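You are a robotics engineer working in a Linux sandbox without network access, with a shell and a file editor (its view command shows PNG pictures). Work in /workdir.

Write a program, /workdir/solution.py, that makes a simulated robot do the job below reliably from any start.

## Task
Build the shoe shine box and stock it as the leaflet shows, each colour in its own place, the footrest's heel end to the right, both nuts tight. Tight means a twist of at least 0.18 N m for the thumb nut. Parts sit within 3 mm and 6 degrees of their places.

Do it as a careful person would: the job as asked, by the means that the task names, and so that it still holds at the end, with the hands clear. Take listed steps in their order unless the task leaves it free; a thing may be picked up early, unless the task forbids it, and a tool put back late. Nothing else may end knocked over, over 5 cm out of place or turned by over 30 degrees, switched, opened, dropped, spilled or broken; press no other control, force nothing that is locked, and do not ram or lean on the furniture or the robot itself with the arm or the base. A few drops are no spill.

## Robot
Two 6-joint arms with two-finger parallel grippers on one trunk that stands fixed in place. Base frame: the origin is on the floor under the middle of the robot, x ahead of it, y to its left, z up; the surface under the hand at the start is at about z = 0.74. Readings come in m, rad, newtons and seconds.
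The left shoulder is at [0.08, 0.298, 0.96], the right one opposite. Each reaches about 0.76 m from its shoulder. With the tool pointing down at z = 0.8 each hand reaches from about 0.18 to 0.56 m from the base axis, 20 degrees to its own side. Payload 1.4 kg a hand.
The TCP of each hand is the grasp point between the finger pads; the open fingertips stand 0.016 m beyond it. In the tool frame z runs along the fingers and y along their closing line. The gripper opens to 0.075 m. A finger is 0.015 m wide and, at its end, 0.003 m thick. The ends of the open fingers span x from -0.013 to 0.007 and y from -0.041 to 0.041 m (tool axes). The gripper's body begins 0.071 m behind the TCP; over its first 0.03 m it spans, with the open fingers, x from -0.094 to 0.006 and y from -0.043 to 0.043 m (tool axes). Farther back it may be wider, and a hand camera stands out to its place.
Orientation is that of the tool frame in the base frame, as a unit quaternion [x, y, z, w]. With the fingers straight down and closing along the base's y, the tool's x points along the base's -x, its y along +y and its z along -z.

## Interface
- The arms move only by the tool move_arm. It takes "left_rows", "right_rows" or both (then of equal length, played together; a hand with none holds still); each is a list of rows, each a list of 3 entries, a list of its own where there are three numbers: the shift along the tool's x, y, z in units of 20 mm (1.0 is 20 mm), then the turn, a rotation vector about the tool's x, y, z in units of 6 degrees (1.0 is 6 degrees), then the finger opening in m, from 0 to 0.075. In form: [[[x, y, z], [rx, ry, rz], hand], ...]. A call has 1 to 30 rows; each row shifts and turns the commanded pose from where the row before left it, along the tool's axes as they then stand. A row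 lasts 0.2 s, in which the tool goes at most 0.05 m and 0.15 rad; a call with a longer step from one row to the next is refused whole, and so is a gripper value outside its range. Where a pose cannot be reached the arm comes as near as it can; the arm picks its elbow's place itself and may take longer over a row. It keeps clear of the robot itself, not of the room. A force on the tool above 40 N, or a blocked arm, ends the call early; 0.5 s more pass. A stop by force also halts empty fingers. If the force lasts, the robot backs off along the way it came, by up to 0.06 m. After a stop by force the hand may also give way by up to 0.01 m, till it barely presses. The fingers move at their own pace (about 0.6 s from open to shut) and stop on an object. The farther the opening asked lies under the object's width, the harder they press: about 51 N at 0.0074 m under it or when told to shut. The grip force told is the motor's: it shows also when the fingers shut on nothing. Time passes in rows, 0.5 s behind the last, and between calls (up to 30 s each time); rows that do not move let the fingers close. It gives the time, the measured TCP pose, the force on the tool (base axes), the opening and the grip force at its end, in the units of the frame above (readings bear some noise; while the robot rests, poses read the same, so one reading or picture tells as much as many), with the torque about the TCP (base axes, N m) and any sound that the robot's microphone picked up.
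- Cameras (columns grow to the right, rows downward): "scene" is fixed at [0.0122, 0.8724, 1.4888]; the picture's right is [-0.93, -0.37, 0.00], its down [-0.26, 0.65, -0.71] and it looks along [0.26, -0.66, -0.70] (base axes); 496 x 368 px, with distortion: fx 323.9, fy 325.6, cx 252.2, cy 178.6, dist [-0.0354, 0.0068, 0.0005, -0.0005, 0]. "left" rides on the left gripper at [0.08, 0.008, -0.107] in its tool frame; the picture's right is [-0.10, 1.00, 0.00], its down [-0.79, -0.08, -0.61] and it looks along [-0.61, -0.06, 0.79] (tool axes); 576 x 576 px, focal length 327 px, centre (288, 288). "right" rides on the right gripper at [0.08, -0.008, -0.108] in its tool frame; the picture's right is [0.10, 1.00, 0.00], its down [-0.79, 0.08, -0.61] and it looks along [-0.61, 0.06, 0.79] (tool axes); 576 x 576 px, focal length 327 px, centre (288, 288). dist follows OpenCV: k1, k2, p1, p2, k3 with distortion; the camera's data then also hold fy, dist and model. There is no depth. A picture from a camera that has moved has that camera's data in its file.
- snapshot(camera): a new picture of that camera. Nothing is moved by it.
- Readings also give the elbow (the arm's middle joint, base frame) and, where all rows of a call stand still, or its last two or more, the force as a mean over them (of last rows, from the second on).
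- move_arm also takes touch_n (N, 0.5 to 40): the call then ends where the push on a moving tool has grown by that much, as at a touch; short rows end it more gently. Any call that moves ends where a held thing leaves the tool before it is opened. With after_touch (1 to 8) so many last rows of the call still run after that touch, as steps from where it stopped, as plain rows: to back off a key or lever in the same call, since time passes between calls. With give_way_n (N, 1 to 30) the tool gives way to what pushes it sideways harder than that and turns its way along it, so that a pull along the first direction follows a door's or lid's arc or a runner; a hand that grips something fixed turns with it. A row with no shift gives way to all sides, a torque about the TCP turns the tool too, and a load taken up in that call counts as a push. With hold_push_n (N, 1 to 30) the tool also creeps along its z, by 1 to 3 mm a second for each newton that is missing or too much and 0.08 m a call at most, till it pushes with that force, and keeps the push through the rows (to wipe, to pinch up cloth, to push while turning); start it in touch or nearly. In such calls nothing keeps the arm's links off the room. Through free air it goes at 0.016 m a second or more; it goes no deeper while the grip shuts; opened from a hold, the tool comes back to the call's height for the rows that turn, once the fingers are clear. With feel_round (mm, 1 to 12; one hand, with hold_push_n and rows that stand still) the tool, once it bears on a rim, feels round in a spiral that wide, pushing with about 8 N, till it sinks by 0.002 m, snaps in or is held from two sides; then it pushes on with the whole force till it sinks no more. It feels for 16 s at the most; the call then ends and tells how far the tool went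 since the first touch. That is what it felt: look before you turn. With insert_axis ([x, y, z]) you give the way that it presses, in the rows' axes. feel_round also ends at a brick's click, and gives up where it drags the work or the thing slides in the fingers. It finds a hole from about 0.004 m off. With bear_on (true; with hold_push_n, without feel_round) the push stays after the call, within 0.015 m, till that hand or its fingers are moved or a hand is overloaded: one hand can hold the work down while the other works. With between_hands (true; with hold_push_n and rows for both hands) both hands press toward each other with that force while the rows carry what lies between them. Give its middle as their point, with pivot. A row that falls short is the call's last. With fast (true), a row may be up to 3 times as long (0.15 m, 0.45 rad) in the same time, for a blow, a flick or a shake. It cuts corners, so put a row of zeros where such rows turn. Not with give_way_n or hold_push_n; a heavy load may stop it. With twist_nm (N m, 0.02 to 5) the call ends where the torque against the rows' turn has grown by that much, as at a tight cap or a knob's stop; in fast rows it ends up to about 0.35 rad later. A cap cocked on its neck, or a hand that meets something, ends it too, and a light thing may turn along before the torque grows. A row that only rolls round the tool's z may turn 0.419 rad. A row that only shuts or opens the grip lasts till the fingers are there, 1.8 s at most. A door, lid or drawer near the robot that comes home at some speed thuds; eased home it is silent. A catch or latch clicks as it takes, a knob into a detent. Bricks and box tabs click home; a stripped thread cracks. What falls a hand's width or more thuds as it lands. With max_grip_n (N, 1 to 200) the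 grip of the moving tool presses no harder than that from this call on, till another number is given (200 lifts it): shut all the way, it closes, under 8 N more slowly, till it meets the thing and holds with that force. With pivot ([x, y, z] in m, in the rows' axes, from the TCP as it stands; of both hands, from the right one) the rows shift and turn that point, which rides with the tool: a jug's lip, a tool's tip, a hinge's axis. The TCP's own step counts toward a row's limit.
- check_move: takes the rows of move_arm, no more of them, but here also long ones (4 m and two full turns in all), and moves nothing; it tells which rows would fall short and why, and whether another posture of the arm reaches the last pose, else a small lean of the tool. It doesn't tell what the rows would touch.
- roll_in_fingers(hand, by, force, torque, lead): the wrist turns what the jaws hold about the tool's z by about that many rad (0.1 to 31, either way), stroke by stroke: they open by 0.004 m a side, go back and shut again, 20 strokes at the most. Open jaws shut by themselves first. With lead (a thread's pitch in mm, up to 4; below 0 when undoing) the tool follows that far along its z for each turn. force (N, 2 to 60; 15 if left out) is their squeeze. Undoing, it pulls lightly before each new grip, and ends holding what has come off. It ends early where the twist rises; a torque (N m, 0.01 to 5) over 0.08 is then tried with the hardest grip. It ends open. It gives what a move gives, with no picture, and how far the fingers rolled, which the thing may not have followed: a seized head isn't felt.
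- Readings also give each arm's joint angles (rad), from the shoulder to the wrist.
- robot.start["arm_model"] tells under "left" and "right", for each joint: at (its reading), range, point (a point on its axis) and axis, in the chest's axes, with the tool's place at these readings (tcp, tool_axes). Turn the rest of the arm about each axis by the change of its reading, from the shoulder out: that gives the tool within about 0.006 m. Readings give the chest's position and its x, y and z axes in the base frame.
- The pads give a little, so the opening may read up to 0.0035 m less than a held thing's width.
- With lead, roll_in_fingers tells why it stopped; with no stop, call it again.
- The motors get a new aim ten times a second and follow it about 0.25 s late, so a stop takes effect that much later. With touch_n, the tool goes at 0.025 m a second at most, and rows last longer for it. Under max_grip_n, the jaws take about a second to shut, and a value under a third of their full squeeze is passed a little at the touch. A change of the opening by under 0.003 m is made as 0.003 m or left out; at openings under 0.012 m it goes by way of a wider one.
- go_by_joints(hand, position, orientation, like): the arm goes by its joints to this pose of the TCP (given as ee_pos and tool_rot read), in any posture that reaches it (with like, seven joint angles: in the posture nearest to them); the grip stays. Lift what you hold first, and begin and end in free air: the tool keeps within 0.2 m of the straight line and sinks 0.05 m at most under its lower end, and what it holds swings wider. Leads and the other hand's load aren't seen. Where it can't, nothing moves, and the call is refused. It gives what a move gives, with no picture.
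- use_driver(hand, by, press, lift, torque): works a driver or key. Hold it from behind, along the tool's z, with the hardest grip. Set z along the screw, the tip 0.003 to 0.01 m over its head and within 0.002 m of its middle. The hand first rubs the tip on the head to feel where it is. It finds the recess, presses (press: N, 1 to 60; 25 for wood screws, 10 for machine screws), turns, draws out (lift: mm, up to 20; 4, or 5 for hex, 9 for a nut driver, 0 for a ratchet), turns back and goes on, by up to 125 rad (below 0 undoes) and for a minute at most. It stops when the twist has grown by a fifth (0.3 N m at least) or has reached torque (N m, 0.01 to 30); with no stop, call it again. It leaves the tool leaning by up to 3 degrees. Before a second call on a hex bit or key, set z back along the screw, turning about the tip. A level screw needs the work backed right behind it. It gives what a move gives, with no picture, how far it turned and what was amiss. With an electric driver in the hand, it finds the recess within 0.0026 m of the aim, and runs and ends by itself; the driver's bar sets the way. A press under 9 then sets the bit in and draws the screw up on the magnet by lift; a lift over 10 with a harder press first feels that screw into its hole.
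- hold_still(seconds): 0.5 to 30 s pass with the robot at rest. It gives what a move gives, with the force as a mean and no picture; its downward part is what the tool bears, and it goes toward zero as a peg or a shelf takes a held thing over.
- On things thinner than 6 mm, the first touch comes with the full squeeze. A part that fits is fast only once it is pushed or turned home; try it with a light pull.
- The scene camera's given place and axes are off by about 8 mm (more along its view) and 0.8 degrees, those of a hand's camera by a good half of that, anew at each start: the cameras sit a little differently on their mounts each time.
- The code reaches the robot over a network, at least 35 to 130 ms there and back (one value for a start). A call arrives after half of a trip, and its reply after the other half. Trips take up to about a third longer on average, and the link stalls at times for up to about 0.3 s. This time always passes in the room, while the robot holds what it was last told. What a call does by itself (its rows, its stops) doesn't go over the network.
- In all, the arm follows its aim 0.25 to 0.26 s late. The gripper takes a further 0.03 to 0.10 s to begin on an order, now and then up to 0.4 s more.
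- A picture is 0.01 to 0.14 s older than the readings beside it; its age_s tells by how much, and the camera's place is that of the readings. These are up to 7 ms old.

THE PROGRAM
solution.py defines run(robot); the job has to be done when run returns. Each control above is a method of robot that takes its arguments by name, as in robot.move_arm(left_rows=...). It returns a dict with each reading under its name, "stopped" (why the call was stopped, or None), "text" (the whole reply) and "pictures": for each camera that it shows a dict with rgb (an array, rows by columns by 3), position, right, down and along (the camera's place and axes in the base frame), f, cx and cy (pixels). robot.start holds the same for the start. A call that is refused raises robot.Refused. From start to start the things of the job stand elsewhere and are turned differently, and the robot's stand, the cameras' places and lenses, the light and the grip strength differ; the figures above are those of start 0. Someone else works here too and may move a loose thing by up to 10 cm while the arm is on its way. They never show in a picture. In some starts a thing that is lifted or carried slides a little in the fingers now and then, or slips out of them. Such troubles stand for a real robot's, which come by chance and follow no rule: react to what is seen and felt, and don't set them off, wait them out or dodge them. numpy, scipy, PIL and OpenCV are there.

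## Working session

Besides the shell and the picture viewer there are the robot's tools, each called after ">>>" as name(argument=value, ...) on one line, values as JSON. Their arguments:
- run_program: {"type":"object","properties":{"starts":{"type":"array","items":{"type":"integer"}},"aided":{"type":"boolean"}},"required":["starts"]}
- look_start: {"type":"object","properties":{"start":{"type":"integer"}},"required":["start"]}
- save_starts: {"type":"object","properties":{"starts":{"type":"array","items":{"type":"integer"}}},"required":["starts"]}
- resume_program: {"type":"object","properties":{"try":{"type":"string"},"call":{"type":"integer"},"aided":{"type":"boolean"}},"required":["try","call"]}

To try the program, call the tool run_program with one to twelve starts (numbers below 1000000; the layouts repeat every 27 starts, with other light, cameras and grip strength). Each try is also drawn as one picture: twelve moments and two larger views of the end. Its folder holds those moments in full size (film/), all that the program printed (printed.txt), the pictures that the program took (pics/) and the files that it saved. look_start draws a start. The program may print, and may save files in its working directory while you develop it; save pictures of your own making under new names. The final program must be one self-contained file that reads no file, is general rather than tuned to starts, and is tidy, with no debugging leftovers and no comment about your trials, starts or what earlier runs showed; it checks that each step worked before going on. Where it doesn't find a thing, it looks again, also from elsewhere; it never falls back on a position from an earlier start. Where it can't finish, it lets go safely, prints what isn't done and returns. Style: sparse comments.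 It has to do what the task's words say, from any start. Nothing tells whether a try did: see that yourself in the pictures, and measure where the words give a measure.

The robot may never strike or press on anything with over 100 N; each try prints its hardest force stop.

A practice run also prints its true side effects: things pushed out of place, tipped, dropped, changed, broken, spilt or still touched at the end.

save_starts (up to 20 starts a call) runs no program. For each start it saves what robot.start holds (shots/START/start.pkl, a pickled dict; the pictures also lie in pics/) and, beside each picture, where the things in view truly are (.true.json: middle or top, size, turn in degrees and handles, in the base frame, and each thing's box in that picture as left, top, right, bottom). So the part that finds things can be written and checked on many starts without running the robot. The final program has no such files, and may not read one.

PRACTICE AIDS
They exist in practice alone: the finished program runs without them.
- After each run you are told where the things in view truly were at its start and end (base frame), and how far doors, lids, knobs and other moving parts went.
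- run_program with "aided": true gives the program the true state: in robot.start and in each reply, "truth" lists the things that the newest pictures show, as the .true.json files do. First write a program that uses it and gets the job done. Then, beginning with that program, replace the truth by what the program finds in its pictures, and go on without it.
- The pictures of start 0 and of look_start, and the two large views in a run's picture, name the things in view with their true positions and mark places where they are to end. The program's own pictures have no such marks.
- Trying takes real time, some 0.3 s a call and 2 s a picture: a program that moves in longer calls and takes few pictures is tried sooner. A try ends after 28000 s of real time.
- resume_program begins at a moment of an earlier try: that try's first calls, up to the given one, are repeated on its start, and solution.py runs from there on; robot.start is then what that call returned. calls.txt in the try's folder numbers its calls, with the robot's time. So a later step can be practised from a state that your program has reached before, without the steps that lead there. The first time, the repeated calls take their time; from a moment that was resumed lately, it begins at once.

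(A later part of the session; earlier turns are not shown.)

```bash
cd /workdir; cat src/d_vision.py
```

```text
# ---------------------------------------------------------------- pictures

LINEAR = ((np.arange(256) / 255) ** 2.2).astype(np.float32)
BINS, ROWS = 8, 400

# Linear colours relative to the table's.
PAINTS = {'walnut': (0.43, 0.22, 0.14), 'tray': (0.40, 0.53, 0.67), 'beech': (0.85, 0.55, 0.28), 'brass': (0.85, 0.54, 0.065),
          'black': (0.09, 0.095, 0.115), 'chestnut': (0.55, 0.22, 0.11), 'mocha': (0.2, 0.09, 0.055), 'oxblood': (0.6, 0.06, 0.08),
          'cream': (1.1, 1.08, 0.95), 'white': (1.2, 1.25, 1.55), 'teal': (0.12, 0.48, 0.64), 'green': (0.10, 0.37, 0.21),
          'blue': (0.06, 0.125, 0.38)}


@cache
def paint_table(paint):
    """For each cell of colour, how like this paint it is in some shade or gloss."""
    cells = (np.indices((32, 32, 32)).reshape(3, -1).T + 0.5) / 20
    mixes = np.sqrt([shade * (np.array(PAINTS[paint]) + gloss) for shade in np.geomspace(0.28, 2.6, 40) for gloss in (0, 0.04, 0.09)])
    gap = cKDTree(mixes).query(cells)[0] / (0.035 + 0.04 * cells.mean(1))
    return np.exp(-0.5 * gap ** 2).astype(np.float32)


def table_colour(views):
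    pixels = np.vstack([v.light[4::8, 4::8].reshape(-1, 3) for v in views])
    pale = pixels[pixels.min(1) > 0.5 * pixels.max(1)]
    return np.median(pale[pale.sum(1) > np.median(pale.sum(1))], axis=0)


class View:
    """A hand camera's picture, with where it was taken from and what of the robot stood in it."""

    def __init__(self, arm, picture, far_arm):
        self.arm, self.rgb = arm, np.asarray(picture['rgb'])[:ROWS]
        self.f, self.centre = picture['f'], np.array([picture['cx'], picture['cy']]) - 0.5
        self.size = np.array(self.rgb.shape[1::-1])
        self.light = cv2.GaussianBlur(LINEAR[self.rgb], (0, 0), 0.7)
        self.q, self.slack, self.gap = arm.q, arm.slack, arm.gap
        self.far_arm, self.fitted = far_arm, False
        self.refresh()

    def refresh(self):
        self.tool = self.arm.pose
        self.pose = self.tool @ self.arm.lens

    def robot(self, hand=True):
        return [(make_hand(round(self.gap / MM)), self.tool, -1.2 * MM)] * hand + self.far_arm + [(make_trunk(), np.eye(4), 0)]

    @property
    def eye(self):
        return self.pose[:3, 3]

    def project(self, points):
        x = (points - self.eye) @ self.pose[:3, :3]
        z = x[..., 2:]
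        return np.where(z > 0.03, x[..., :2] / np.maximum(z, 0.03) * self.f + self.centre, -999.0)

    def rays(self, uv):
        return np.concatenate([(uv - self.centre) / self.f, np.ones_like(uv[..., :1])], -1) @ self.pose[:3, :3].T

    def within(self, uv, margin=3):
        return ((uv > margin) & (uv < self.size - 1 - margin)).all(-1)

    def sees(self, points, bodies, margin=3):
        """Which points are in the picture and behind neither the robot nor the (shape, pose, shrink) bodies."""
        ok = self.within(self.project(points), margin)
        for shape, pose, shrink in bodies:
            if ok.any():
                back = inv(pose)
                ok[ok] = ~shape.hides(apply(back, self.eye), apply(back, points[ok]), shrink)
        return ok

    def flow(self, points, origin):
        """Pixel motion (n, 2, 6) of the points for a nudge about origin."""
        R = self.pose[:3, :3]
        x = (points - self.eye) @ R
        D = (R.T[None, :2] - (x[:, :2] / x[:, 2:])[:, :, None] * R.T[2]) * (self.f / x[:, 2])[:, None, None]
        return np.concatenate([D, cross((points - origin)[:, None], D)], 2)

    def normals(self, points, tangents):
        step = self.project(points + tangents * 1e-4) - self.project(points)
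        return unit(step[..., ::-1] * (1, -1))

    @cached_property
    def edge_distance(self):
        """For each direction of edge, every pixel's distance to the nearest such edge, in quarter pixels."""
        image = cv2.GaussianBlur(self.light, (0, 0), 0.7) ** 0.45 * 255
        gx, gy = cv2.Sobel(image, cv2.CV_32F, 1, 0), cv2.Sobel(image, cv2.CV_32F, 0, 1)
        best = (gx * gx + gy * gy).argmax(2)[..., None]
        gx, gy = (np.take_along_axis(g, best, 2)[..., 0] for g in (gx, gy))
        edge = cv2.Canny(gx.astype(np.int16), gy.astype(np.int16), 14, 28, L2gradient=True) > 0
        way = np.arctan2(gy, gx) * (BINS / math.pi)
        maps = [cv2.distanceTransform((~(edge & (np.abs(wrap(way - k, BINS)) < 0.95))).astype(np.uint8), cv2.DIST_L2, 3)
                for k in range(BINS)]
        return np.minimum(np.array(maps) * 4, 255).astype(np.uint8)

    def closeness(self, uv, normals, spread):
        """From 0 to 1, how near each pixel is to an edge that runs across its normal."""
        way = np.rint(np.arctan2(normals[..., 1], normals[..., 0]) * (BINS / math.pi)).astype(int) % BINS
        u, v = (np.clip(uv[..., k] + 0.5, 0, self.size[k] - 1).astype(int) for k in (0, 1))
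        return np.exp(-0.5 * (np.arange(256) / 4 / spread) ** 2).astype(np.float32)[self.edge_distance[way, v, u]]

    def edges_near(self, uv, normals, reach):
        """The offset along each normal of the likeliest edge within reach, and how clear it is."""
        s = np.arange(-reach - 1, reach + 1.01, 0.5)
        along = normals[:, ::-1] * (1, -1)
        grid = (uv[:, None, None] + normals[:, None, None] * s[:, None, None]
                + along[:, None, None] * np.array([[-1.0], [0], [1]])).reshape(len(uv), -1, 2).astype(np.float32)
        line = cv2.remap(self.light, grid, None, cv2.INTER_CUBIC, borderMode=cv2.BORDER_REPLICATE)
        line = line.reshape(len(uv), len(s), 3, 3).mean(2)
        slope = np.linalg.norm(line[:, 2:] - line[:, :-2], axis=2)
        clear = (slope * 116 / (np.maximum(line[:, 1:-1].mean(2), 0) + 0.004) ** 0.55)[:, 1:-1]
        before, here, after, s = slope[:, :-2], slope[:, 1:-1], slope[:, 2:], s[2:-2]
        merit = np.where((here >= before) & (here > after), np.sqrt(clear) * np.exp(-0.5 * (s / (0.6 * reach)) ** 2), 0)
        at = np.arange(len(uv)), merit.argmax(1)
        bend = np.minimum(before[at] - 2 * here[at] + after[at], -1e-9)
        shift = s[at[1]] + np.clip(0.25 * (before[at] - after[at]) / bend, -0.3, 0.3)
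        return shift, np.where((merit[at] > 0) & (clear[at] > 3), np.minimum(clear[at] / 12, 1), 0)

    @cached_property
    def cells(self):
        return np.minimum(np.sqrt(self.light / self.arm.white) * 20, 31).astype(np.int16) @ np.array([1024, 32, 1], np.int16)

    def likeness(self, *paints):
        return np.max([paint_table(p) for p in paints], axis=0)[self.cells]

    @cached_property
    def open_air(self):
        """Where the picture shows the table top and what stands on it."""
        rays = self.rays(np.indices(self.size // 4).T * 4 + 1.5).reshape(-1, 3)
        ends = self.eye + rays * ((TABLE - self.eye[2]) / np.minimum(rays[:, 2:], -0.15))
        free = self.sees(ends, self.robot(), 0) & (rays[:, 2] < -0.15)
        free = cv2.erode(free.reshape(self.size[::-1] // 4).astype(np.float32), np.ones((3, 3)))
        return cv2.resize(free, tuple(self.size.tolist()))

    def evidence(self, thing, known):
        """Per pixel, the likeness to the thing's paints times a weight, and that weight."""
        weight, like = self.open_air.copy(), self.likeness(*thing.paints)
        for other in (t for t in known if t.paints):
            mask = np.zeros(weight.shape, np.uint8)
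            for hull in other.shape.hulls:
                x = (apply(other.pose, hull) - self.eye) @ self.pose[:3, :3]
                if x[:, 2].min() > 0.02:
                    corners = cv2.convexHull(np.rint(x[:, :2] / x[:, 2:] * self.f + self.centre).astype(np.int32))
                    cv2.fillConvexPoly(mask, corners, 1)
                    cv2.polylines(mask, [corners], True, 1, 3)
            inside = mask > 0
            own = np.max([paint_table(p) for p in other.paints], axis=0)[self.cells[inside]]
            weight[inside] *= 1 - np.minimum(1, 2.5 * own)
        return cv2.GaussianBlur(np.dstack([like * weight, weight]), (0, 0), 1)

    def on_plane(self, image, corner, cell, size):
        """The image as it falls on a level grid."""
        K = np.array([[self.f, 0, self.centre[0]], [0, self.f, self.centre[1]], [0, 0, 1]])
        H = K @ self.pose[:3, :3].T @ np.c_[EX * cell, EY * cell, corner - self.eye]
        return cv2.warpPerspective(image, H, size, flags=cv2.INTER_LINEAR | cv2.WARP_INVERSE_MAP)

    def patches(self, shape, pose, bodies):
        """For each paint of a shape, the pixels that should show it."""
        uv = self.project(apply(pose, np.vstack(shape.hulls)))
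        lo, hi = np.clip([uv.min(0), uv.max(0)], 4, self.size - 5).astype(int)
        step = int(math.sqrt(np.prod(hi - lo) / 500)) + 1
        uv = np.mgrid[lo[0]:hi[0]:step, lo[1]:hi[1]:step].reshape(2, -1).T
        if not len(uv):
            return []
        back, rays = inv(pose), self.rays(uv.astype(float))
        depths = shape.entry(apply(back, self.eye), apply(back, self.eye + rays), 0.7 * MM)
        hit = np.isfinite(depths.min(0))
        hit[hit] = self.sees(self.eye + rays[hit] * depths.min(0)[hit, None], bodies)
        paints = np.array([p or '' for p in shape.paints])[depths.argmin(0)]
        return [(p, tuple(uv[hit & (paints == p)].T[::-1])) for p in set(paints[hit]) if p]


class Outline:
    """The edges of a shape that a view should show, for finding the nudge that lays them on the picture."""

    def __init__(self, view, shape, pose, others, margin=3):
        self.view, self.origin = view, pose[:3, 3]
        p, t, w = shape.outline(apply(inv(pose), view.eye))
        p, t = apply(pose, p), t @ pose[:3, :3].T
        ok = w > 0
        ok[ok] = view.sees(p[ok], [(shape, pose, 0.25 * MM)] + others, margin)
        self.points, self.tangents, self.weights = p[ok], t[ok], w[ok]
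        self.count = float(self.weights.sum())
        if self.count:
            self.uv, self.flow = view.project(self.points), view.flow(self.points, self.origin)
            self.normals = view.normals(self.points, self.tangents)

    def metric(self):
        return np.einsum('nij,nik->jk', self.flow, self.flow) / len(self.flow)

    def score(self, nudges, spread, most=140):
        k = slice(None, None, len(self.uv) // most + 1)
        uv = self.uv[k] + (nudges @ self.flow[k].reshape(-1, 6).T).reshape(len(nudges), -1, 2)
        near = np.where(self.view.within(uv, 1), self.view.closeness(uv, self.normals[k], spread), 0.3)
        return near @ self.weights[k] / self.weights[k].sum()

    def equations(self, reach):
        """Normal equations for a further nudge, and the weight of the edges that were met closely."""
        shift, clear = self.view.edges_near(self.uv, self.normals, reach)
        J = np.einsum('ni,nij->nj', self.normals, self.flow)
        w = self.weights * clear / (1 + (shift / (0.25 * reach)) ** 2)
        met = float(self.weights @ (np.minimum(2 * clear, 1) * np.exp(-0.5 * (shift / 0.7) ** 2)))
        w *= min(1, 0.1 + 12 / max(w.sum(), 1)) / 0.35 ** 2
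        return J.T @ (J * w[:, None]), J.T @ (w * shift), met


class Match:
    """The nudge, within the covariance S, that best lays a shape on its edges in some views."""

    def __init__(self, views, shape, pose, S, others):
        self.views, self.shape, self.start, self.S, self.others = views, shape, pose, S, others
        self.quality = self.count = self.surprise = 0.0
        self.nudge = np.zeros(6)
        best = None
        for guess in self._guesses():
            trial = self._settle(guess)
            if trial and (best is None or trial[0] > best[0]):
                best = trial
        if best:
            _, self.quality, self.count, self.surprise, self.nudge, self.H, self.g = best
        self.pose = nudged(pose, self.nudge)

    def _outlines(self, d, margin=3):
        pose = nudged(self.start, d)
        found = (Outline(v, self.shape, pose, self.others(v), margin) for v in self.views)
        return [o for o in found if o.count > 3]

    def _guesses(self):
        outlines = self._outlines(np.zeros(6))
        if not outlines:
            return []
        counts = np.array([o.count for o in outlines])
        counts /= counts.sum()
        metric = sum(o.metric() * c for o, c in zip(outlines, counts))
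        values, vectors = np.linalg.eigh(self.S)
        root = vectors * np.sqrt(np.maximum(values, 0))
        gains, axes = np.linalg.eigh(root.T @ metric @ root)
        root, gains = root @ axes, np.sqrt(np.maximum(gains, 1e-9))
        if gains[-1] < 0.6:
            return [np.zeros(6)]
        rng = np.random.default_rng(0)
        radius = gains[-1]
        u = rng.normal(size=(int(np.clip(250 * radius, 300, 2500)), 6)) * np.minimum(1.4, 0.4 + 2.5 * gains / radius)
        while True:
            radius *= 0.45
            d = u @ root.T
            merit = sum(o.score(d, max(0.9, 0.55 * radius)) * c for o, c in zip(outlines, counts)) - 0.003 * (u * u).sum(1)
            u = u[np.argsort(-merit)]
            kept = []
            for row in u[:400]:
                if len(kept) < 24 and (not kept or (((row - kept) * gains) ** 2).sum(1).min() > max(0.7, 0.5 * radius) ** 2):
                    kept.append(row)
            if radius < 0.6:
                break
            u = np.repeat(kept, 40, 0)
            u += rng.normal(size=u.shape) * np.minimum(0.6, 0.7 * radius / gains) * (np.arange(len(u)) % 40 > 0)[:, None]
        chosen = kept[:1]
        for row in kept:
            if len(chosen) < 3 and (((row - chosen) * gains) ** 2).sum(1).min() > 2.0 ** 2:
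                chosen.append(row)
        return np.array(chosen) @ root.T

    def _settle(self, d):
        for reach in (3.5, 2.5, 2, 2):
            outlines = self._outlines(d)
            if not outlines:
                return None
            H, g, met = (sum(x) for x in zip(*(o.equations(reach) for o in outlines)))
            g = g + H @ d
            u = np.linalg.solve(np.eye(6) + H @ self.S, g)
            d = self.S @ u
        count, surprise = sum(o.count for o in outlines), float(u @ d)
        return met / (count + 5) - 0.003 * surprise, met / count, count, surprise, d, H, g


class Thing:
    """A rigid thing; its pose is kept relative to what carries it: the room, the box or a hand."""

    def __init__(self, name, shape, colour=None):
        self.name, self.shape, self.colour = name, shape, colour
        self.parent = self.local = None

    @property
    def pose(self):
        return self.parent.pose @ self.local if self.parent else self.local

    def paint_of(self, paint):
        return self.colour if paint == 'own' else paint

    @property
    def paints(self):
        return {self.paint_of(p) for p in self.shape.paints if p}

    def nudge(self, d):
        if self.local is not None:
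            self.local = nudged(self.local, d)

    def sway(self, point, size):
        A = self.parent.sway(point, size) if self.parent else np.zeros((6, size))
        R = self.parent.pose[:3, :3] if self.parent else np.eye(3)
        A[:, self.span] = moved_to(point, self.pose[:3, 3]) @ np.kron(np.eye(2), R)
        return A


class Belief:
    """A Kalman filter over the arms' errors and the poses of all things."""

    FLOOR = np.diag([0.1 * MM] * 3 + [0.0006] * 3) ** 2

    def __init__(self, arms, things):
        self.members, spreads = arms + things, []
        for m in self.members:
            own = list(m.SPREAD) if m in arms else [0.0] * 6
            m.span = slice(len(spreads), len(spreads) + len(own))
            spreads += own
        self.P = np.diag(spreads) ** 2

    def reset(self, span, covariance):
        self.P[span], self.P[:, span] = 0, 0
        self.P[span, span] = covariance

    def widen(self, span, covariance):
        self.P[span, span] += covariance

    def shake(self, arm):
        """Forget the small error that goes with one posture only."""
        arm.errors[arm.JITTER] = 0
        start = arm.span.start + arm.JITTER.start
        self.reset(slice(start, start + 6), np.diag(arm.SPREAD[arm.JITTER]) ** 2)

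    def relative(self, view, thing):
        point, size = thing.pose[:3, 3], len(self.P)
        A = thing.sway(point, size) - view.arm.sway(point, size, True)
        return A, A @ self.P @ A.T + self.FLOOR

    def absorb(self, A, match):
        PA = self.P @ A.T
        M = np.linalg.inv(np.eye(6) + match.H @ match.S)
        d = PA @ M @ match.g
        self.P -= PA @ M @ match.H @ PA.T
        self.P = (self.P + self.P.T) / 2
        for m in self.members:
            m.nudge(d[m.span])
```

```bash
cd /workdir; cat src/e_motion.py src/f_world.py
```

```text
# ---------------------------------------------------------------- moving an arm

OPEN = 0.075


def tool_down(x, y, z, yaw=0.0, pitch=0.0):
    return frame((x, y, z), turn(EZ * yaw * DEG) @ turn(-EY * pitch * DEG) @ DOWN)


def between(corners, step=0.03):
    """Joint angles along straight lines through the corners."""
    path = [corners[0][None]]
    for a, b in zip(corners[:-1], corners[1:]):
        n = int(np.abs(b - a).max() / step) + 1
        path.append(a + np.outer(np.arange(1, n + 1) / n, b - a))
    return np.vstack(path)


def paced(path, pace):
    """The path cut into rows that start and end gently."""
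    T = chain(path)[0]
    steps = np.maximum(np.linalg.norm(np.diff(T[:, :3, 3], axis=0), axis=1),
                       np.linalg.norm(np.diff(T[:, :3, :3], axis=0), axis=(1, 2)) / 4.5)
    way = np.r_[0, np.cumsum(steps + 1e-9)]
    for n in itertools.count(1):
        k = np.arange(n)
        speeds = np.minimum(1, np.minimum(0.4 * (k + 1), 0.3 * (n - k)))
        if speeds.sum() * pace >= way[-1]:
            at = np.r_[0, np.cumsum(speeds)] / speeds.sum() * way[-1]
            return np.column_stack([np.interp(at, way, joint) for joint in path.T])


class Arm(Linkage):
    """Follows paths of true joint angles, aiming ahead of each joint by what its friction takes."""

    DRAG = MM * np.array([4.5, 13, 10, 7, 7.5, 7])
    STIFFNESS = np.array([80, 80, 80, 10, 10, 10])

    def __init__(self, name, world):
        super().__init__(name, world.robot.start)
        self.world, self.aim, self.opening, self.white = world, self.q, OPEN, None
        self.lag = np.outer((-1, 0, 1), self.DRAG)
        self.hand, self.held = Thing('hand', make_hand(75)), None
        self.hand.parent, self.hand.local = self, np.eye(4)

    @property
    def angles(self):
        return self.q + self.bent(self.q, self.slack)

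    def solve(self, T):
        return solve_chain(inv(self.stand) @ T)

    def tool_at(self, angles):
        return self.stand @ chain(angles)[0]

    def bodies(self, angles=None):
        T, points, axes = chain(self.angles if angles is None else angles)
        T, points, across = self.stand @ T, apply(self.stand, points), self.stand[:3, :3] @ axes[1]
        found = [(make_hand(round(self.gap / MM)), T), (make_stalk(), T)]
        for a, b in zip(points[1:4], points[2:5]):
            z = unit(b - a)
            found.append((make_link(round(norm(b - a) / MM), 42), frame(a, np.c_[cross(across, z), across, z])))
        return found

    def anchor(self):
        """Make the commanded pose the one that is read, which also ends any push."""
        T = self.foot @ chain(np.clip(self.q, LIMIT[0] + 0.01, LIMIT[1] - 0.01))[0]
        self.aim = solve_chain(inv(self.foot) @ T)[0]
        self.world.call('go_by_joints', hand=self.name, position=T[:3, 3].tolist(),
                        orientation=Rotation.from_matrix(T[:3, :3]).as_quat().tolist())

    def send(self, aims, **options):
        """Play one row for each aim; tells why the arm was stopped, if it was."""
        poses = chain(np.vstack([self.aim, aims]))[0]
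        steps = [inv(a) @ b for a, b in zip(poses[:-1], poses[1:])]
        rows = [[(D[:3, 3] / 0.02).tolist(), (turn_of(D[:3, :3]) / (6 * DEG)).tolist(), self.opening] for D in steps]
        for i in range(0, len(rows), 30):
            stopped = self.world.call('move_arm', **{self.name + '_rows': rows[i:i + 30]}, **options)['stopped']
            if stopped:
                self.anchor()
                return stopped
        self.aim = np.array(aims[-1])

    def glide(self, path, pace=0.034, learn=True, **options):
        path = paced(between(np.vstack([self.angles, path])), pace)
        ways, way, last = [], np.zeros(6, int), path[0]
        for angles in path[1:]:
            moved = np.abs(angles - last) > 0.4 * MM
            way, last = np.where(moved, np.sign(angles - last), way).astype(int), np.where(moved, angles, last)
            ways.append(way)
        ways = np.array(ways)
        reads = path[1:] - self.bent(path[1:], np.where(ways, ways, self.slack))
        aims = reads + self.lag[ways + 1, np.arange(6)]
        stopped = self.send(np.vstack([aims, aims[-1], aims[-1], reads[-1] + self.lag[1]]), **options)
        if not stopped:
            run = (way * (path[-1] - path)).max(0)
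            self.slack = np.where(run > 0.012, way, self.slack)
            if learn:
                self.lag[way + 1, np.arange(6)] += 0.7 * np.abs(way) * np.clip(reads[-1] - self.q, -0.008, 0.008)
                self.lag[1] = (self.lag[0] + self.lag[2]) / 2
        return stopped

    def line(self, *poses):
        """Joint angles along straight lines of the tool from where it is through these poses."""
        way = [self.pose]
        for T in poses:
            start, d = way[-1], offset(T, way[-1])
            n = int(max(norm(d[:3]) / 0.005, norm(d[3:]) / 0.03)) + 1
            way += [nudged(start, d * k / n) for k in range(1, n + 1)]
        return np.clip(self.solve(np.array(way[1:]))[0], *LIMIT)

    def settle(self, T, within=0.5 * MM, tries=4, **options):
        for _ in range(tries):
            d = offset(T, self.pose)
            if norm(d[:3]) + 0.05 * norm(d[3:]) < within:
                break
            stopped = self.glide(self.line(T), 0.02, **options)
            if stopped:
                return stopped

    def grip(self, opening, **options):
        self.opening = float(np.clip(opening, 0, OPEN))
        self.send([self.aim], **options)


# ---------------------------------------------------------------- what stands where

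def spread(across, up, tilt, yaw):
    """A pose covariance from spreads in mm and degrees."""
    return np.diag([across * MM, across * MM, up * MM, tilt * DEG, tilt * DEG, yaw * DEG]) ** 2


ROUND = 24
COLOURS = {('brush', 'black'): 'black', ('brush', 'brown'): 'chestnut', ('brush', 'natural'): 'beech',
           ('carton', 'blue'): 'blue', ('carton', 'green'): 'green',
           ('jar', 'black'): 'black', ('jar', 'brown'): 'mocha', ('jar', 'oxblood'): 'oxblood', ('jar', 'neutral'): 'cream',
           ('dauber', 'black'): 'black', ('dauber', 'natural'): 'beech'}

# For each kind: shape, turns of symmetry, and grasps as (yaw, width, places along it, heights), best first, in mm.
KINDS = {'footrest': (make_footrest, 1, [(yaw, 50, (0, -30, 30, -60, 60), (3, 7)) for yaw in (0, 180)]),
         'flask': (make_flask, 2, [(0, 48, (0, -12), (48, 54))]),
         'brush': (make_brush, 2, [(0, 48, (0, -12), (40.5, 42.5))]),
         'carton': (make_carton, 2, [(0, 48, (0, -12), (48, 54))]),
         'jar': (make_jar, ROUND, [(0, 40, (0,), (39, 41))]),
         'upright': (make_upright, 2, [(90, 16, (0,), (96, 86, 102)), (0, 50, (0,), (96, 86, 102))]),
         'nut': (make_nut, ROUND, [(0, 25, (0,), (9.5, 11))]),
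         'long divider': (lambda: make_divider(134.5, (-44.5, 44.5), True), 2, [(0, 5, (0, -20, -70), (18, 22))]),
         'short divider': (lambda: make_divider(61.5, (0,), False), 2, [(0, 5, (15, -28, -34), (21, 24))]),
         'dauber': (make_dauber, ROUND, [(0, 24, (0,), (64.5, 66))])}


class Part(Thing):
    def __init__(self, kind, colour=None):
        make, self.folds, holds = KINDS[kind]
        super().__init__(f'{colour} {kind}' if colour else kind, make(), COLOURS.get((kind, colour)))
        self.kind, self.seat = kind, None
        self.twins = np.array([flat(0, 0, 0, 2 * math.pi * k / self.folds) for k in range(self.folds)])
        rows = [(flat(0, 0, z * MM, yaw * DEG) @ tool_down(x * MM, 0, 0, 0, tilt) @ frame(-8 * MM * EZ), width * MM,
                 0.1 * (i + j) + 0.002 * width + 0.5 * (tilt / 40) ** 2 + 0.003 * abs(tilt))
                for yaw, width, places, heights in holds for i, x in enumerate(places) for j, z in enumerate(heights)
                for tilt in range(-14, 57, 7)]
        self.grasps, self.widths, self.costs = (np.array(column) for column in zip(*rows))


def make_kit():
    return ([Part('footrest'), Part('flask')] + [Part(*key) for key in COLOURS if key[0] != 'dauber']
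            + [Part(kind) for kind in ('upright', 'nut') * 2 + ('long divider',) + ('short divider',) * 2]
            + [Part('dauber', colour) for colour in ('natural', 'black')])


class World:
    """The robot, the things around it and what the pictures tell of them."""

    CELL = 0.005

    def __init__(self, robot):
        self.robot = robot
        self.left, self.right = self.arms = [Arm(name, self) for name in ('left', 'right')]
        self.box, self.leaflet = Thing('box', make_box()), Thing('leaflet', make_leaflet())
        self.trays = [Thing('parts tray', make_tray(123, PARTS_HOLDERS)), Thing('stock tray', make_tray(138.3, STOCK_HOLDERS))]
        self.parts = make_kit()
        self.things = [self.box, self.leaflet] + self.trays + self.parts
        self.belief = Belief(self.arms, self.things + [arm.hand for arm in self.arms])

    def call(self, control, **arguments):
        reply = getattr(self.robot, control)(**arguments)
        for arm in self.arms:
            arm.read(reply)
        return reply

    def other(self, arm):
        return self.right if arm is self.left else self.left

    def known(self, *but):
        return [t for t in self.things if t.local is not None and t not in but]

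    def put(self, thing, pose, covariance, parent=None):
        thing.parent, thing.local = parent, inv(parent.pose) @ pose if parent else pose
        R = np.kron(np.eye(2), parent.pose[:3, :3] if parent else np.eye(3))
        self.belief.reset(thing.span, R.T @ covariance @ R)

    def loosen(self, thing, covariance):
        R = np.kron(np.eye(2), thing.parent.pose[:3, :3] if thing.parent else np.eye(3))
        self.belief.widen(thing.span, R.T @ covariance @ R)

    def picture(self, arm):
        picture = self.robot.snapshot(camera=arm.name)['pictures'][arm.name]
        arm.q = arm.sharpened(arm.q, arm.mount[:3, 3], picture['position'], 0.4)
        self.belief.shake(arm)
        return View(arm, picture, [(shape, pose, -6 * MM) for shape, pose in self.other(arm).bodies()])

    def screens(self, thing):
        bodies = [(t.shape, t.pose, 0.25 * MM) for t in self.known(thing)]
        return lambda view: bodies + view.robot(thing is not view.arm.hand)

    def match(self, view, thing, slack=0):
        view.refresh()
        A, S = self.belief.relative(view, thing)
        return A, Match([view], thing.shape, thing.pose, S + slack, self.screens(thing))

    def track(self, view, thing, least=0.55, slack=None):
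        """Fit a thing in a picture and learn from it; None where too little of it is in view."""
        A, match = self.match(view, thing)
        if match.count < min(25, 0.15 * thing.shape.edges[:, 13].sum()):
            return None
        if slack is not None and (match.quality < least + 0.2 or match.surprise > 16):
            wider = self.match(view, thing, slack)[1]
            if wider.quality > max(least + 0.05, match.quality + 0.03 - 0.003 * match.surprise):
                self.loosen(thing, slack)
                match = wider
        log('track', view.arm.name, thing.name, f'q {match.quality:.2f} n {match.count:.0f} s {match.surprise:.0f}', match.nudge * 1e3)
        if match.quality < least or match.surprise > 45:
            return False
        self.belief.absorb(A, match)
        view.refresh()
        return True

    def ground(self, xy):
        on_tray = [np.all(np.abs(apply(inv(t.pose), (*xy, TABLE))[:2]) < t.shape.hi[:2]) for t in self.trays if t.local is not None]
        return TRAY if any(on_tray) else TABLE

    def guesses(self, thing, views, rests, yaws, window, most):
        """Poses at which the pictures have the thing's colours, the likeliest first."""
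        x0, x1, y0, y1 = window
        size = int((x1 - x0) / self.CELL), int((y1 - y0) / self.CELL)
        evidence = [v.evidence(thing, self.known(thing, *self.trays)) for v in views]

        @cache
        def layer(level):
            total = sum(v.on_plane(e, (x0, y0, level * 0.004), self.CELL, size) for v, e in zip(views, evidence))
            return np.pad(total[..., 0] / (total[..., 1] + 0.1 * len(views)), 45)

        def mean(points):
            cells = np.rint(points / (self.CELL, self.CELL, 0.004)).astype(int) + (45, 45, 0)
            return sum(layer(k)[j:j + size[1], i:i + size[0]] for i, j, k in cells) / len(cells)

        inside, beside = thing.shape.probes
        poses = [flat(0, 0, 0, yaw) @ rest for rest in rests for yaw in yaws]
        scores = np.array([mean(apply(T, inside)) - 0.5 * mean(apply(T, beside)) for T in poses])
        middles = np.array([apply(T, thing.shape.middle) for T in poses])
        corners = np.array([apply(T, inside) for T in poses])
        found = []
        while len(found) < most and scores.max() > 0.15:
            k, j, i = np.unravel_index(scores.argmax(), scores.shape)
            found.append((float(scores[k, j, i]), shifted(poses[k], (x0 + i * self.CELL, y0 + j * self.CELL, 0))))
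            for n in np.flatnonzero(np.linalg.norm(corners - middles[:, None] - corners[k] + middles[k], axis=2).max(1)
                                    < 0.6 * thing.shape.reach):
                u, v = np.rint((middles[k, :2] - middles[n, :2]) / self.CELL).astype(int) + (i, j)
                cv2.circle(scores[n], (int(u), int(v)), int(2 + thing.shape.reach / 0.025), 0, -1)
        return found

    def tint(self, thing, pose, views, paint=None):
        """From 0 to 1, how well the thing's surface would have its colours at this pose."""
        screens = self.screens(thing)
        found = [v.likeness(paint or thing.paint_of(p))[pixels] for v in views
                 for p, pixels in v.patches(thing.shape, pose, screens(v)) if not paint or p == 'own']
        found = np.concatenate(found + [np.zeros(3)])
        return float(found.mean())

    def best_views(self, thing, pose, views, most):
        screens, points = self.screens(thing), apply(pose, thing.shape.probes[0])
        worth = [v.sees(points, screens(v)).mean() ** 2 / norm(v.eye - pose[:3, 3]) for v in views]
        return [views[k] for k in np.argsort(worth)[::-1][:most] if worth[k] > 0.2]

    def collides(self, thing, pose):
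        points = apply(pose, thing.shape.skin)
        return any((t.shape.distance(apply(inv(t.pose), points)) < -2.5 * MM).mean() > 0.08 for t in self.known(thing))

    def find(self, part, views, window, rests):
        """Search the pictures for a part; tells whether it was found."""
        part.parent = part.local = None
        reach = norm(part.shape.hi[:2])
        steps = 1 if part.folds == ROUND else int(2 * math.pi * reach / part.folds / 0.008) + 1
        yaws, best = np.arange(steps) * 2 * math.pi / part.folds / steps, (0.42, None)
        for score, pose in self.guesses(part, views, rests, yaws, window, 7):
            near = self.best_views(part, pose, views, 4)
            S = spread(4, 3, 1.2, 0 if part.folds == ROUND else min(14, 0.4 / reach))
            match = Match(near, part.shape, pose, S, self.screens(part))
            if match.count < 15 or self.collides(part, match.pose):
                continue
            tint = self.tint(part, match.pose, near)
            merit = match.quality * min(1, 0.35 + tint)
            log('find', part.name, f'{score:.2f} q {match.quality:.2f} n {match.count:.0f} tint {tint:.2f}', match.pose[:3, 3] * 1e3, yaw_of(match.pose) / DEG)
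            if merit > best[0]:
                best = merit, match.pose
            if merit > 0.72:
                break
        if best[1] is not None:
            self.put(part, best[1], spread(1.5, 1, 1, 0 if part.folds == ROUND else 2))
        return best[1] is not None

    def revisit(self, views, things):
        """Learn from earlier pictures, those that are surest of their place first."""
        now, left = [(arm.q, arm.slack) for arm in self.arms], list(views)

        def recall(view):
            view.arm.q, view.arm.slack = view.q, view.slack
            self.belief.shake(view.arm)
            view.refresh()
            seen = view.sees(apply(self.box.pose, self.box.shape.skin), view.robot()).mean()
            return seen / math.sqrt(np.trace(self.belief.relative(view, self.box)[1][:3, :3]))

        while left:
            view = max(left, key=recall)
            left.remove(view)
            recall(view)
            view.fitted = any([self.track(view, thing, 0.5) for thing in things(view)])
        for arm, (q, slack) in zip(self.arms, now):
            arm.q, arm.slack = q, slack
            self.belief.shake(arm)

    def find_box(self, views):
        best = 25, None
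        for view in views:
            for _, pose in self.guesses(self.box, [view], [flat(0, 0, TABLE)], np.arange(36) * 10 * DEG, (0.2, 0.8, -0.4, 0.4), 3):
                match = Match([view], self.box.shape, pose, spread(12, 14, 3, 5), lambda v: v.robot())
                merit = match.count * (match.quality - 0.55)
                log('box', view.arm.name, f'q {match.quality:.2f} n {match.count:.0f}', match.pose[:3, 3] * 1e3, yaw_of(match.pose) / DEG)
                if merit > best[0]:
                    best = merit, flat(*match.pose[:2, 3], TABLE, yaw_of(match.pose))
            if best[0] > 80:
                break
        if best[1] is not None:
            self.put(self.box, best[1], spread(25, 0, 0, 5))
        return best[1] is not None

    def find_fixtures(self, views):
        """Find the trays and the leaflet, and calibrate the arms on them and on the box."""
        self.revisit(views, lambda v: [v.arm.hand, self.box])
        y = self.box.pose[1, 3]
        for tray, side in zip(self.trays, (1, -1)):
            window = (0.15, 0.75, *sorted((y + side * 0.15, y + side * 0.55)))
            trials = []
            for _, pose in self.guesses(tray, views, [flat(0, 0, TABLE)], np.arange(-30, 31, 3) * DEG, window, 3):
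                trials.append(Match(self.best_views(tray, pose, views, 3), tray.shape, pose, spread(9, 1, 0.2, 2), self.screens(tray)))
                log('tray', f'q {trials[-1].quality:.2f} n {trials[-1].count:.0f}', trials[-1].pose[:3, 3] * 1e3, yaw_of(trials[-1].pose) / DEG)
            best = max(trials, key=lambda m: m.quality, default=None)
            if best is None or best.quality < 0.3:
                return False
            self.put(tray, flat(*best.pose[:2, 3], TABLE, yaw_of(best.pose)), spread(5, 0.3, 0, 1))
        for arm in self.arms:
            self.belief.reset(arm.span, np.diag(0.4 * arm.SPREAD) ** 2)
        self.put(self.box, self.box.pose, spread(6, 0, 0, 1))
        self.revisit(views, lambda v: [v.arm.hand, self.box] + self.trays)
        behind = self.aisle @ flat(0.225, 0, 0)
        match = Match(self.best_views(self.box, self.box.pose, views, 6), self.leaflet.shape, behind, spread(25, 1, 0.5, 4),
                      self.screens(self.leaflet))
        log('leaflet', f'q {match.quality:.2f} n {match.count:.0f}', (inv(self.aisle) @ match.pose)[:3, 3] * 1e3, match.nudge[3:] / DEG)
        self.put(self.leaflet, match.pose if match.quality > 0.4 else behind, spread(3, 1, 0.5, 1))
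        return True

    @property
    def aisle(self):
        """The middle of the free strip between the trays, with x along it."""
        ends = [apply(t.pose, (0, -side * t.shape.hi[1], 0)) for t, side in zip(self.trays, (1, -1))]
        return flat(*np.mean(ends, 0)[:2], TABLE, np.mean([yaw_of(t.pose) for t in self.trays]))

    def tell_colours(self, kind, views):
        """Give each found part of a kind the colour that suits the whole set best."""
        parts = [p for p in self.parts if p.kind == kind and p.local is not None and p.parent is None]
        labels = [(p.name, p.colour) for p in parts]
        fit = np.log([[0.02 + self.tint(p, p.pose, views, colour) for _, colour in labels] for p in parts])
        log('colours', kind, np.exp(fit).round(2).tolist())
        for part, k in zip(parts, max(itertools.permutations(range(len(parts))), key=lambda o: fit[np.arange(len(o)), o].sum())):
            part.name, part.colour = labels[k]
```

```bash
cd /workdir; cat src/g_plan.py src/h_job.py; cat dev/head.py dev/off.py dev/x1.py mk.sh
```

```text
# ---------------------------------------------------------------- planning

class Trouble(Exception):
    pass


def least_gap(points, radii, bodies, cap=0.03):
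    """For each row of balls, its distance from the table and the (shape, pose) bodies, up to the cap."""
    gaps = np.minimum(points[..., 2] - TABLE - radii, cap)
    radii = np.broadcast_to(radii, gaps.shape)
    lo, hi = points.min((0, 1)) - cap - radii.max(), points.max((0, 1)) + cap + radii.max()
    for shape, pose in bodies:
        middle, half = apply(pose, shape.middle), (shape.hi - shape.lo) / 2
        if np.all(np.abs(middle - (lo + hi) / 2) < (hi - lo) / 2 + np.abs(pose[:3, :3]) @ half):
            local = (points - middle) @ pose[:3, :3]
            out = np.maximum(np.abs(local) - half, 0)
            outer = np.sqrt((out * out).sum(-1))
            near = outer - radii < gaps
            if near.any():
                d = shape.distance(local[near] + shape.middle)
                gaps[near] = np.minimum(gaps[near], np.where(d > 0, np.maximum(d, outer[near]), d) - radii[near])
    return gaps.min(1)


def carried(T, points):
    return points @ np.swapaxes(T[:, :3, :3], 1, 2) + T[:, None, :3, 3]


def raised(T, height):
    T = np.array(T)
    T[..., 2, 3] += height
    return T


@cache
def lookout_grid():
    """Joint angles from which a hand's camera overlooks the table."""
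    poses = np.array([frame(R=turn(EZ * swing * DEG)) @ tool_down(out, 0, z, yaw, pitch)
                      for swing in range(-65, 61, 12) for out in (0.17, 0.23, 0.29, 0.35, 0.41, 0.47) for z in (0.0, 0.07)
                      for yaw in range(-100, 101, 25) for pitch in (0, 12, 24, 36)])
    angles, room = solve_chain(poses)
    return angles[room > 0.1]


@cache
def make_unseen():
    """Where things may stand before they have been found."""
    s = Shape(None)
    s.block(100, 1000, -900, 900, 740, 895, edges=False)
    s.block(640, 1000, -500, 500, 740, 1010, edges=False)
    return s.done()


class Planner(World):
    surveyed = False

    def obstacles(self, arm, *but):
        things = [(t.shape, t.pose) for t in self.known(arm.held, *but)]
        unseen = [] if self.surveyed else [(make_unseen(), np.eye(4))]
        return things + unseen + [(make_trunk(), np.eye(4))] + self.other(arm).bodies()

    def clearance(self, arm, angles, bodies, gap=None):
        """How far the arm, with what it holds, keeps from the bodies at each row of joint angles."""
        T, joints, _ = chain(angles)
        balls = hand_balls(round((arm.gap if gap is None else gap) / MM))
        if arm.held:
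            skin = apply(arm.held.local, arm.held.shape.skin[:160])
            balls = np.vstack([balls, np.c_[skin, np.full(len(skin), 2 * MM)]])
        links = [joints[:, 2] + k * (joints[:, 3] - joints[:, 2]) for k in np.linspace(0, 1, 6)]
        points = np.concatenate([carried(T, balls[:, :3]), np.stack(links, 1)], 1)
        return least_gap(apply(arm.stand, points), np.r_[balls[:, 3], [0.045] * len(links)], bodies)

    def lifted(self, arm, angles, height):
        """Joint angles that hold the hand higher, tipped outward where it must be."""
        T, axis = raised(arm.tool_at(angles), height), chain(angles)[2][1]
        options, room = arm.solve(np.array([nudged(T, np.r_[0, 0, 0, -axis * tip * DEG]) for tip in range(0, 50, 4)]))
        return np.clip(options[np.argmax(np.minimum(room, 0.04))], LIMIT[0] + 0.02, LIMIT[1] - 0.02)

    def route(self, arm, goal, margin=0.02):
        """Corners of a free way to the goal's joint angles."""
        start, bodies, rng = arm.angles, self.obstacles(arm), np.random.default_rng(0)
        ends = self.clearance(arm, np.array([start, goal]), bodies)

        def shortfall(vias):
            path = between([start] + vias + [goal])
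            way = np.r_[0, np.cumsum(np.linalg.norm(np.diff(chain(path)[0][:, :3, 3], axis=0), axis=1))]
            need = np.minimum(margin, np.minimum(ends[0] + 0.15 * way, ends[1] + 0.15 * (way[-1] - way)) - 0.002)
            return (need - self.clearance(arm, path, bodies)).max()

        def candidates():
            yield []
            lifts = sorted(itertools.product((0, 0.025, 0.05, 0.09, 0.14), repeat=2), key=sum)[1:]
            for a, b in lifts:
                yield [self.lifted(arm, angles, h) for angles, h in ((start, a), (goal, b)) if h]
            for _ in range(120):
                a, b = (self.lifted(arm, angles, rng.uniform(0, 0.15)) for angles in (start, goal))
                middle = np.clip((a + b) / 2 + rng.normal(size=6) * (0.3, 0.25, 0.2, 0.15, 0.1, 0.4), LIMIT[0] + 0.05, LIMIT[1] - 0.05)
                yield [a, self.lifted(arm, middle, rng.uniform(0, 0.08)), b]

        best = margin - 0.007, None
        for vias in candidates():
            best = min(best, (shortfall(vias), vias), key=lambda b: b[0])
            if best[0] <= 0:
                break
        if best[1] is None:
            raise Trouble(f'no free way for the {arm.name} arm')
        return np.array(best[1] + [goal])

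    def lookout(self, arm, points, views, near):
        """Joint angles from which the points are best seen in a way that the views do not yet show."""
        angles = lookout_grid()
        tools = arm.tool_at(angles)
        cameras = tools @ arm.lens
        rays = points - cameras[:, None, :3, 3]
        x, far = rays @ cameras[:, :3, :3], np.linalg.norm(rays, axis=2)
        u, v = (x[..., k] / np.maximum(x[..., 2], 0.01) for k in (0, 1))
        worth = ((np.abs(u) < 0.8) & (v > -0.8) & (v < np.where(np.abs(u) < 0.17, 0.25, -0.17))) / np.maximum(far, near) ** 1.5
        novelty = np.ones_like(worth)
        for view in views:
            angle = np.arccos(np.clip((rays * unit(points - view.eye)).sum(2) / far, -1, 1))
            novelty *= 1 - view.sees(points, view.robot(), 15) * np.clip(0.95 - angle, 0.3, 1)
        merit = (worth * novelty).mean(1) * (1 - 0.04 * np.abs(angles - arm.angles).sum(1))
        merit[(tools[:, 0, 3] > 0.5) | (tools[:, 1, 3] * arm.side < 0.0)] = 0
        order = np.argsort(-merit)[:60]
        return angles[order[np.argmax(np.minimum(self.clearance(arm, angles[order], self.obstacles(arm)), 0.025))]]

    def hand_fit(self, arm, part, pose, gap, lift, bodies):
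        """For each of the part's grasps, how well it suits this pose (below zero: not at all), and which twin of the pose."""
        tools = pose @ part.twins[:, None] @ part.grasps
        room = np.minimum(arm.solve(tools)[1], arm.solve(raised(tools, lift))[1] + 0.03)
        merit = np.where(room > 0.05, 0.3 + np.minimum(room, 0.3), -1.0)
        bodies = bodies + [(part.shape, pose)]
        for width in np.unique(part.widths):
            balls = hand_balls(round(min(width + gap, OPEN) / MM))
            for height in (0, 0.3 * lift, lift):
                ok = (merit > 0) & (part.widths == width)
                if ok.any():
                    free = least_gap(carried(raised(tools[ok], height), balls[:, :3]), balls[:, 3] * np.where(balls[:, 3] > 0.01, 1.15, 1), bodies, 0.006)
                    merit[ok] = np.where(free > 0.0009, merit[ok] + free * (70 if height == 0 else 20), -1)
        return merit.max(0), merit.argmax(0)

    def leg(self, arm, part, target, rise, floor=0.0):
        """The best way for one arm to take the part to the target: (merit, grasp index, twin there, twin here)."""
        bodies = [(t.shape, t.pose) for t in self.known(part)] + [(make_trunk(), np.eye(4))]
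        key = arm.name, part.pose.tobytes()
        if key not in self.picks:
            self.picks[key] = self.hand_fit(arm, part, part.pose, 0.012, 0.035, bodies)
        pick, twins = self.picks[key]
        if pick.max() < 0:
            return None
        place, there = self.hand_fit(arm, part, target, 0.006, rise, bodies)
        merit = np.where(np.minimum(pick, place) > 0, pick + place - part.costs + floor, -9)
        k = merit.argmax()
        return (merit[k], k, there[k], twins[k]) if merit[k] > -9 else None


# ---------------------------------------------------------------- the job

def patch(pose, x0, x1, y0, y1, step=0.05):
    return apply(pose, np.array([(x, y, 0.03) for x in np.arange(x0, x1 + 0.001, step) for y in np.arange(y0, y1 + 0.001, step)]))


class Job(Planner):
    def travel(self, arm, angles, pace=0.034):
        stopped = arm.glide(self.route(arm, angles), pace)
        if stopped:
            raise Trouble(f'the {arm.name} arm was stopped: {stopped}')

    def park(self, arm):
        home = arm.solve(tool_down(0.25, 0.44 * arm.side, 1.02, 20 * arm.side, 8))[0]
        if np.abs(home - arm.angles).max() > 0.1:
            self.travel(arm, home)

    def overlook(self, arm, points, views, count, near=0.33):
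        self.park(self.other(arm))
        for _ in range(count):
            self.travel(arm, self.lookout(arm, points, views, near))
            views.append(self.picture(arm))

    def survey(self):
        views = []
        for arm in self.arms:
            arm.anchor()
            self.belief.reset(arm.hand.span, spread(0.2, 0.2, 0.05, 0.05))
        for arm in self.arms:
            own = []
            self.overlook(arm, patch(flat(0, 0.1 * arm.side, TABLE), 0.3, 0.65, -0.3, 0.3), own, 4, 0.5)
            arm.white = table_colour(own)
            views += own
        if not (self.find_box(views[::4] + views) and self.find_fixtures(views)):
            raise Trouble('the box and the trays were not found')
        for arm, tray in zip(self.arms[::-1], self.trays[::-1]):
            self.overlook(arm, patch(tray.pose, -0.2, 0.3, -0.15, 0.15), views, 4)
        self.revisit(views, lambda v: [self.box] + self.trays)
        return views


import pickle, time, os, sys
np.set_printoptions(precision=1, suppress=True, linewidth=200)
LOG = open('log.txt', 'w'); T0 = time.time(); CALLS = [0, 0.0]
def log(*a):
    print(f'[{CALLS[0]}]', *[(f'{x:.1f}' if isinstance(x, float) else (np.round(x, 1) if isinstance(x, np.ndarray) else x)) for x in a], file=LOG, flush=True)
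class Spy:
    def __init__(s, robot): s.r = robot; s.start = robot.start; s.Refused = robot.Refused; s.truth = robot.start.get('truth'); s.last = None
    def __getattr__(s, name):
        f = getattr(s.r, name)
        def g(**k):
            CALLS[0] += 1
            out = f(**k)
            if out.get('truth'): s.truth = out['truth']
            if name != 'snapshot':
                s.last = out
                extra = [l for l in out['text'].split('\n') if l and not re.match(r'(clock|left_|right_|chest|truth|\w+ joints allow)', l)]
                if extra: log('  said', name, ' | '.join(extra)[:330])
            return out
        return g
class Pk(pickle.Pickler):
    def persistent_id(s, o):
        if isinstance(o, Spy): return 'robot'
        if isinstance(o, type) and globals().get(o.__name__) is o and o.__module__ == Spy.__module__: return o.__name__
def save(name, obj):
    with open(name + '.pk', 'wb') as f: Pk(f).dump((CALLS[0], obj))
    log('saved', name, f'{time.time() - T0:.0f}s cpu {time.process_time():.0f}s')
def restore(path, robot):
    u = pickle.Unpickler(open(path, 'rb'))
    class U(pickle.Unpickler):
        def persistent_load(s, k): return robot if k == 'robot' else globals()[k]
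    CALLS[0], obj = U(open(path, 'rb')).load()
    return obj
def _lean(s):
    return {k: v for k, v in s.__dict__.items() if k not in ('light', 'edge_distance', 'cells', 'open_air')}
def _fat(s, d):
    s.__dict__.update(d); s.light = cv2.GaussianBlur(LINEAR[s.rgb], (0, 0), 0.7)
View.__getstate__, View.__setstate__ = _lean, _fat
import sys,pickle,glob,time,os
sys.path.insert(0,'/workdir')
for _f in sorted(glob.glob('/workdir/src/[a-y]_*.py')): exec(compile(open(_f).read(),_f,'exec'))
np.set_printoptions(precision=2,suppress=True,linewidth=200)
from mont import mont
def load(f): return pickle.load(open(f,'rb'))
def paint(view,bodies,scale=1,box=None,others=(),gamma=1):
    im=view.rgb[:,:,::-1]
    if gamma!=1: im=(255*(im/255.)**gamma).astype(np.uint8)
    im=cv2.resize(im,None,fx=scale,fy=scale,interpolation=cv2.INTER_CUBIC)
    for sh,T in bodies:
        o=Outline(view,sh,T,list(others)+[(s,P,.25*MM) for s,P in bodies if P is not T])
        if o.count:
            for p in o.uv: cv2.circle(im,tuple(((p+.5)*scale*16-8).astype(int).tolist()),8 if scale<2 else 12,(0,255,0),-1,cv2.LINE_AA,4)
    if box: x0,y0,x1,y1=box;im=im[::-1,::-1][int(y0*scale):int(y1*scale),int(x0*scale):int(x1*scale)][::-1,::-1]
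    return np.ascontiguousarray(im[::-1,::-1])
VERBOSE=True
def log(*a):
    if VERBOSE: print(*[(f'{x:.1f}' if isinstance(x,float) else (np.round(x,1) if isinstance(x,np.ndarray) else x)) for x in a])
class Fake:
    def __init__(s,start): s.start=start;s.next=None
    def snapshot(s,camera): return s.next
class _U(pickle.Unpickler):
    def persistent_load(s,k): return None if k=='robot' else globals()[k]
def _fat(s,d): s.__dict__.update(d);s.light=cv2.GaussianBlur(LINEAR[s.rgb],(0,0),.7)
View.__setstate__=_fat
def restore(path): return _U(open(path,'rb')).load()[1]
def last(n,name): return sorted(glob.glob(f'/workdir/runs/*_start{n}/{name}'))[-1]
def run(robot):
    job = Job(Spy(robot)); truth = {}
    views = []
    pic = job.picture
    def picture(arm):
        v = pic(arm); views.append(v)
        for t in job.robot.truth or []: truth[t['name'], tuple(t['centre'])] = t
        return v
    job.picture = picture
    try: job.survey()
    except Trouble as e: print(e)
    del job.picture
    save('survey', (job, views, truth))
    if os.getcwd().endswith('start7'):
        rng = np.random.default_rng(0)
        for arm in job.arms:
            job.park(job.other(arm))
            for n in range(8):
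                while True:
                    T = tool_down(rng.uniform(.3, .52), arm.side * rng.uniform(-.05, .3), .92, rng.uniform(-90, 90) - 40 * arm.side, rng.uniform(0, 25))
                    q, room = arm.solve(T)
                    if room > .08: break
                job.travel(arm, q); log('go', offset(T, arm.pose) * 1e3, arm.lag[[0, 2]].ravel() * 1e3)
                for d in (0, 0, 0, (1.5, 0, 0), 0, (0, 1, 0), 0, (0, 0, -10), 0):
                    T = shifted(T, np.array(d) * MM); arm.glide(arm.line(T), .02); log('  fine', d, offset(T, arm.pose) * 1e3)
                job.call('hold_still', seconds=2); log('  still', offset(T, arm.pose) * 1e3)
#!/bin/sh
cd /workdir; cat src/[a-y]_*.py dev/head.py "$@" > solution.py; python3 -m py_compile solution.py && wc -l solution.py
```

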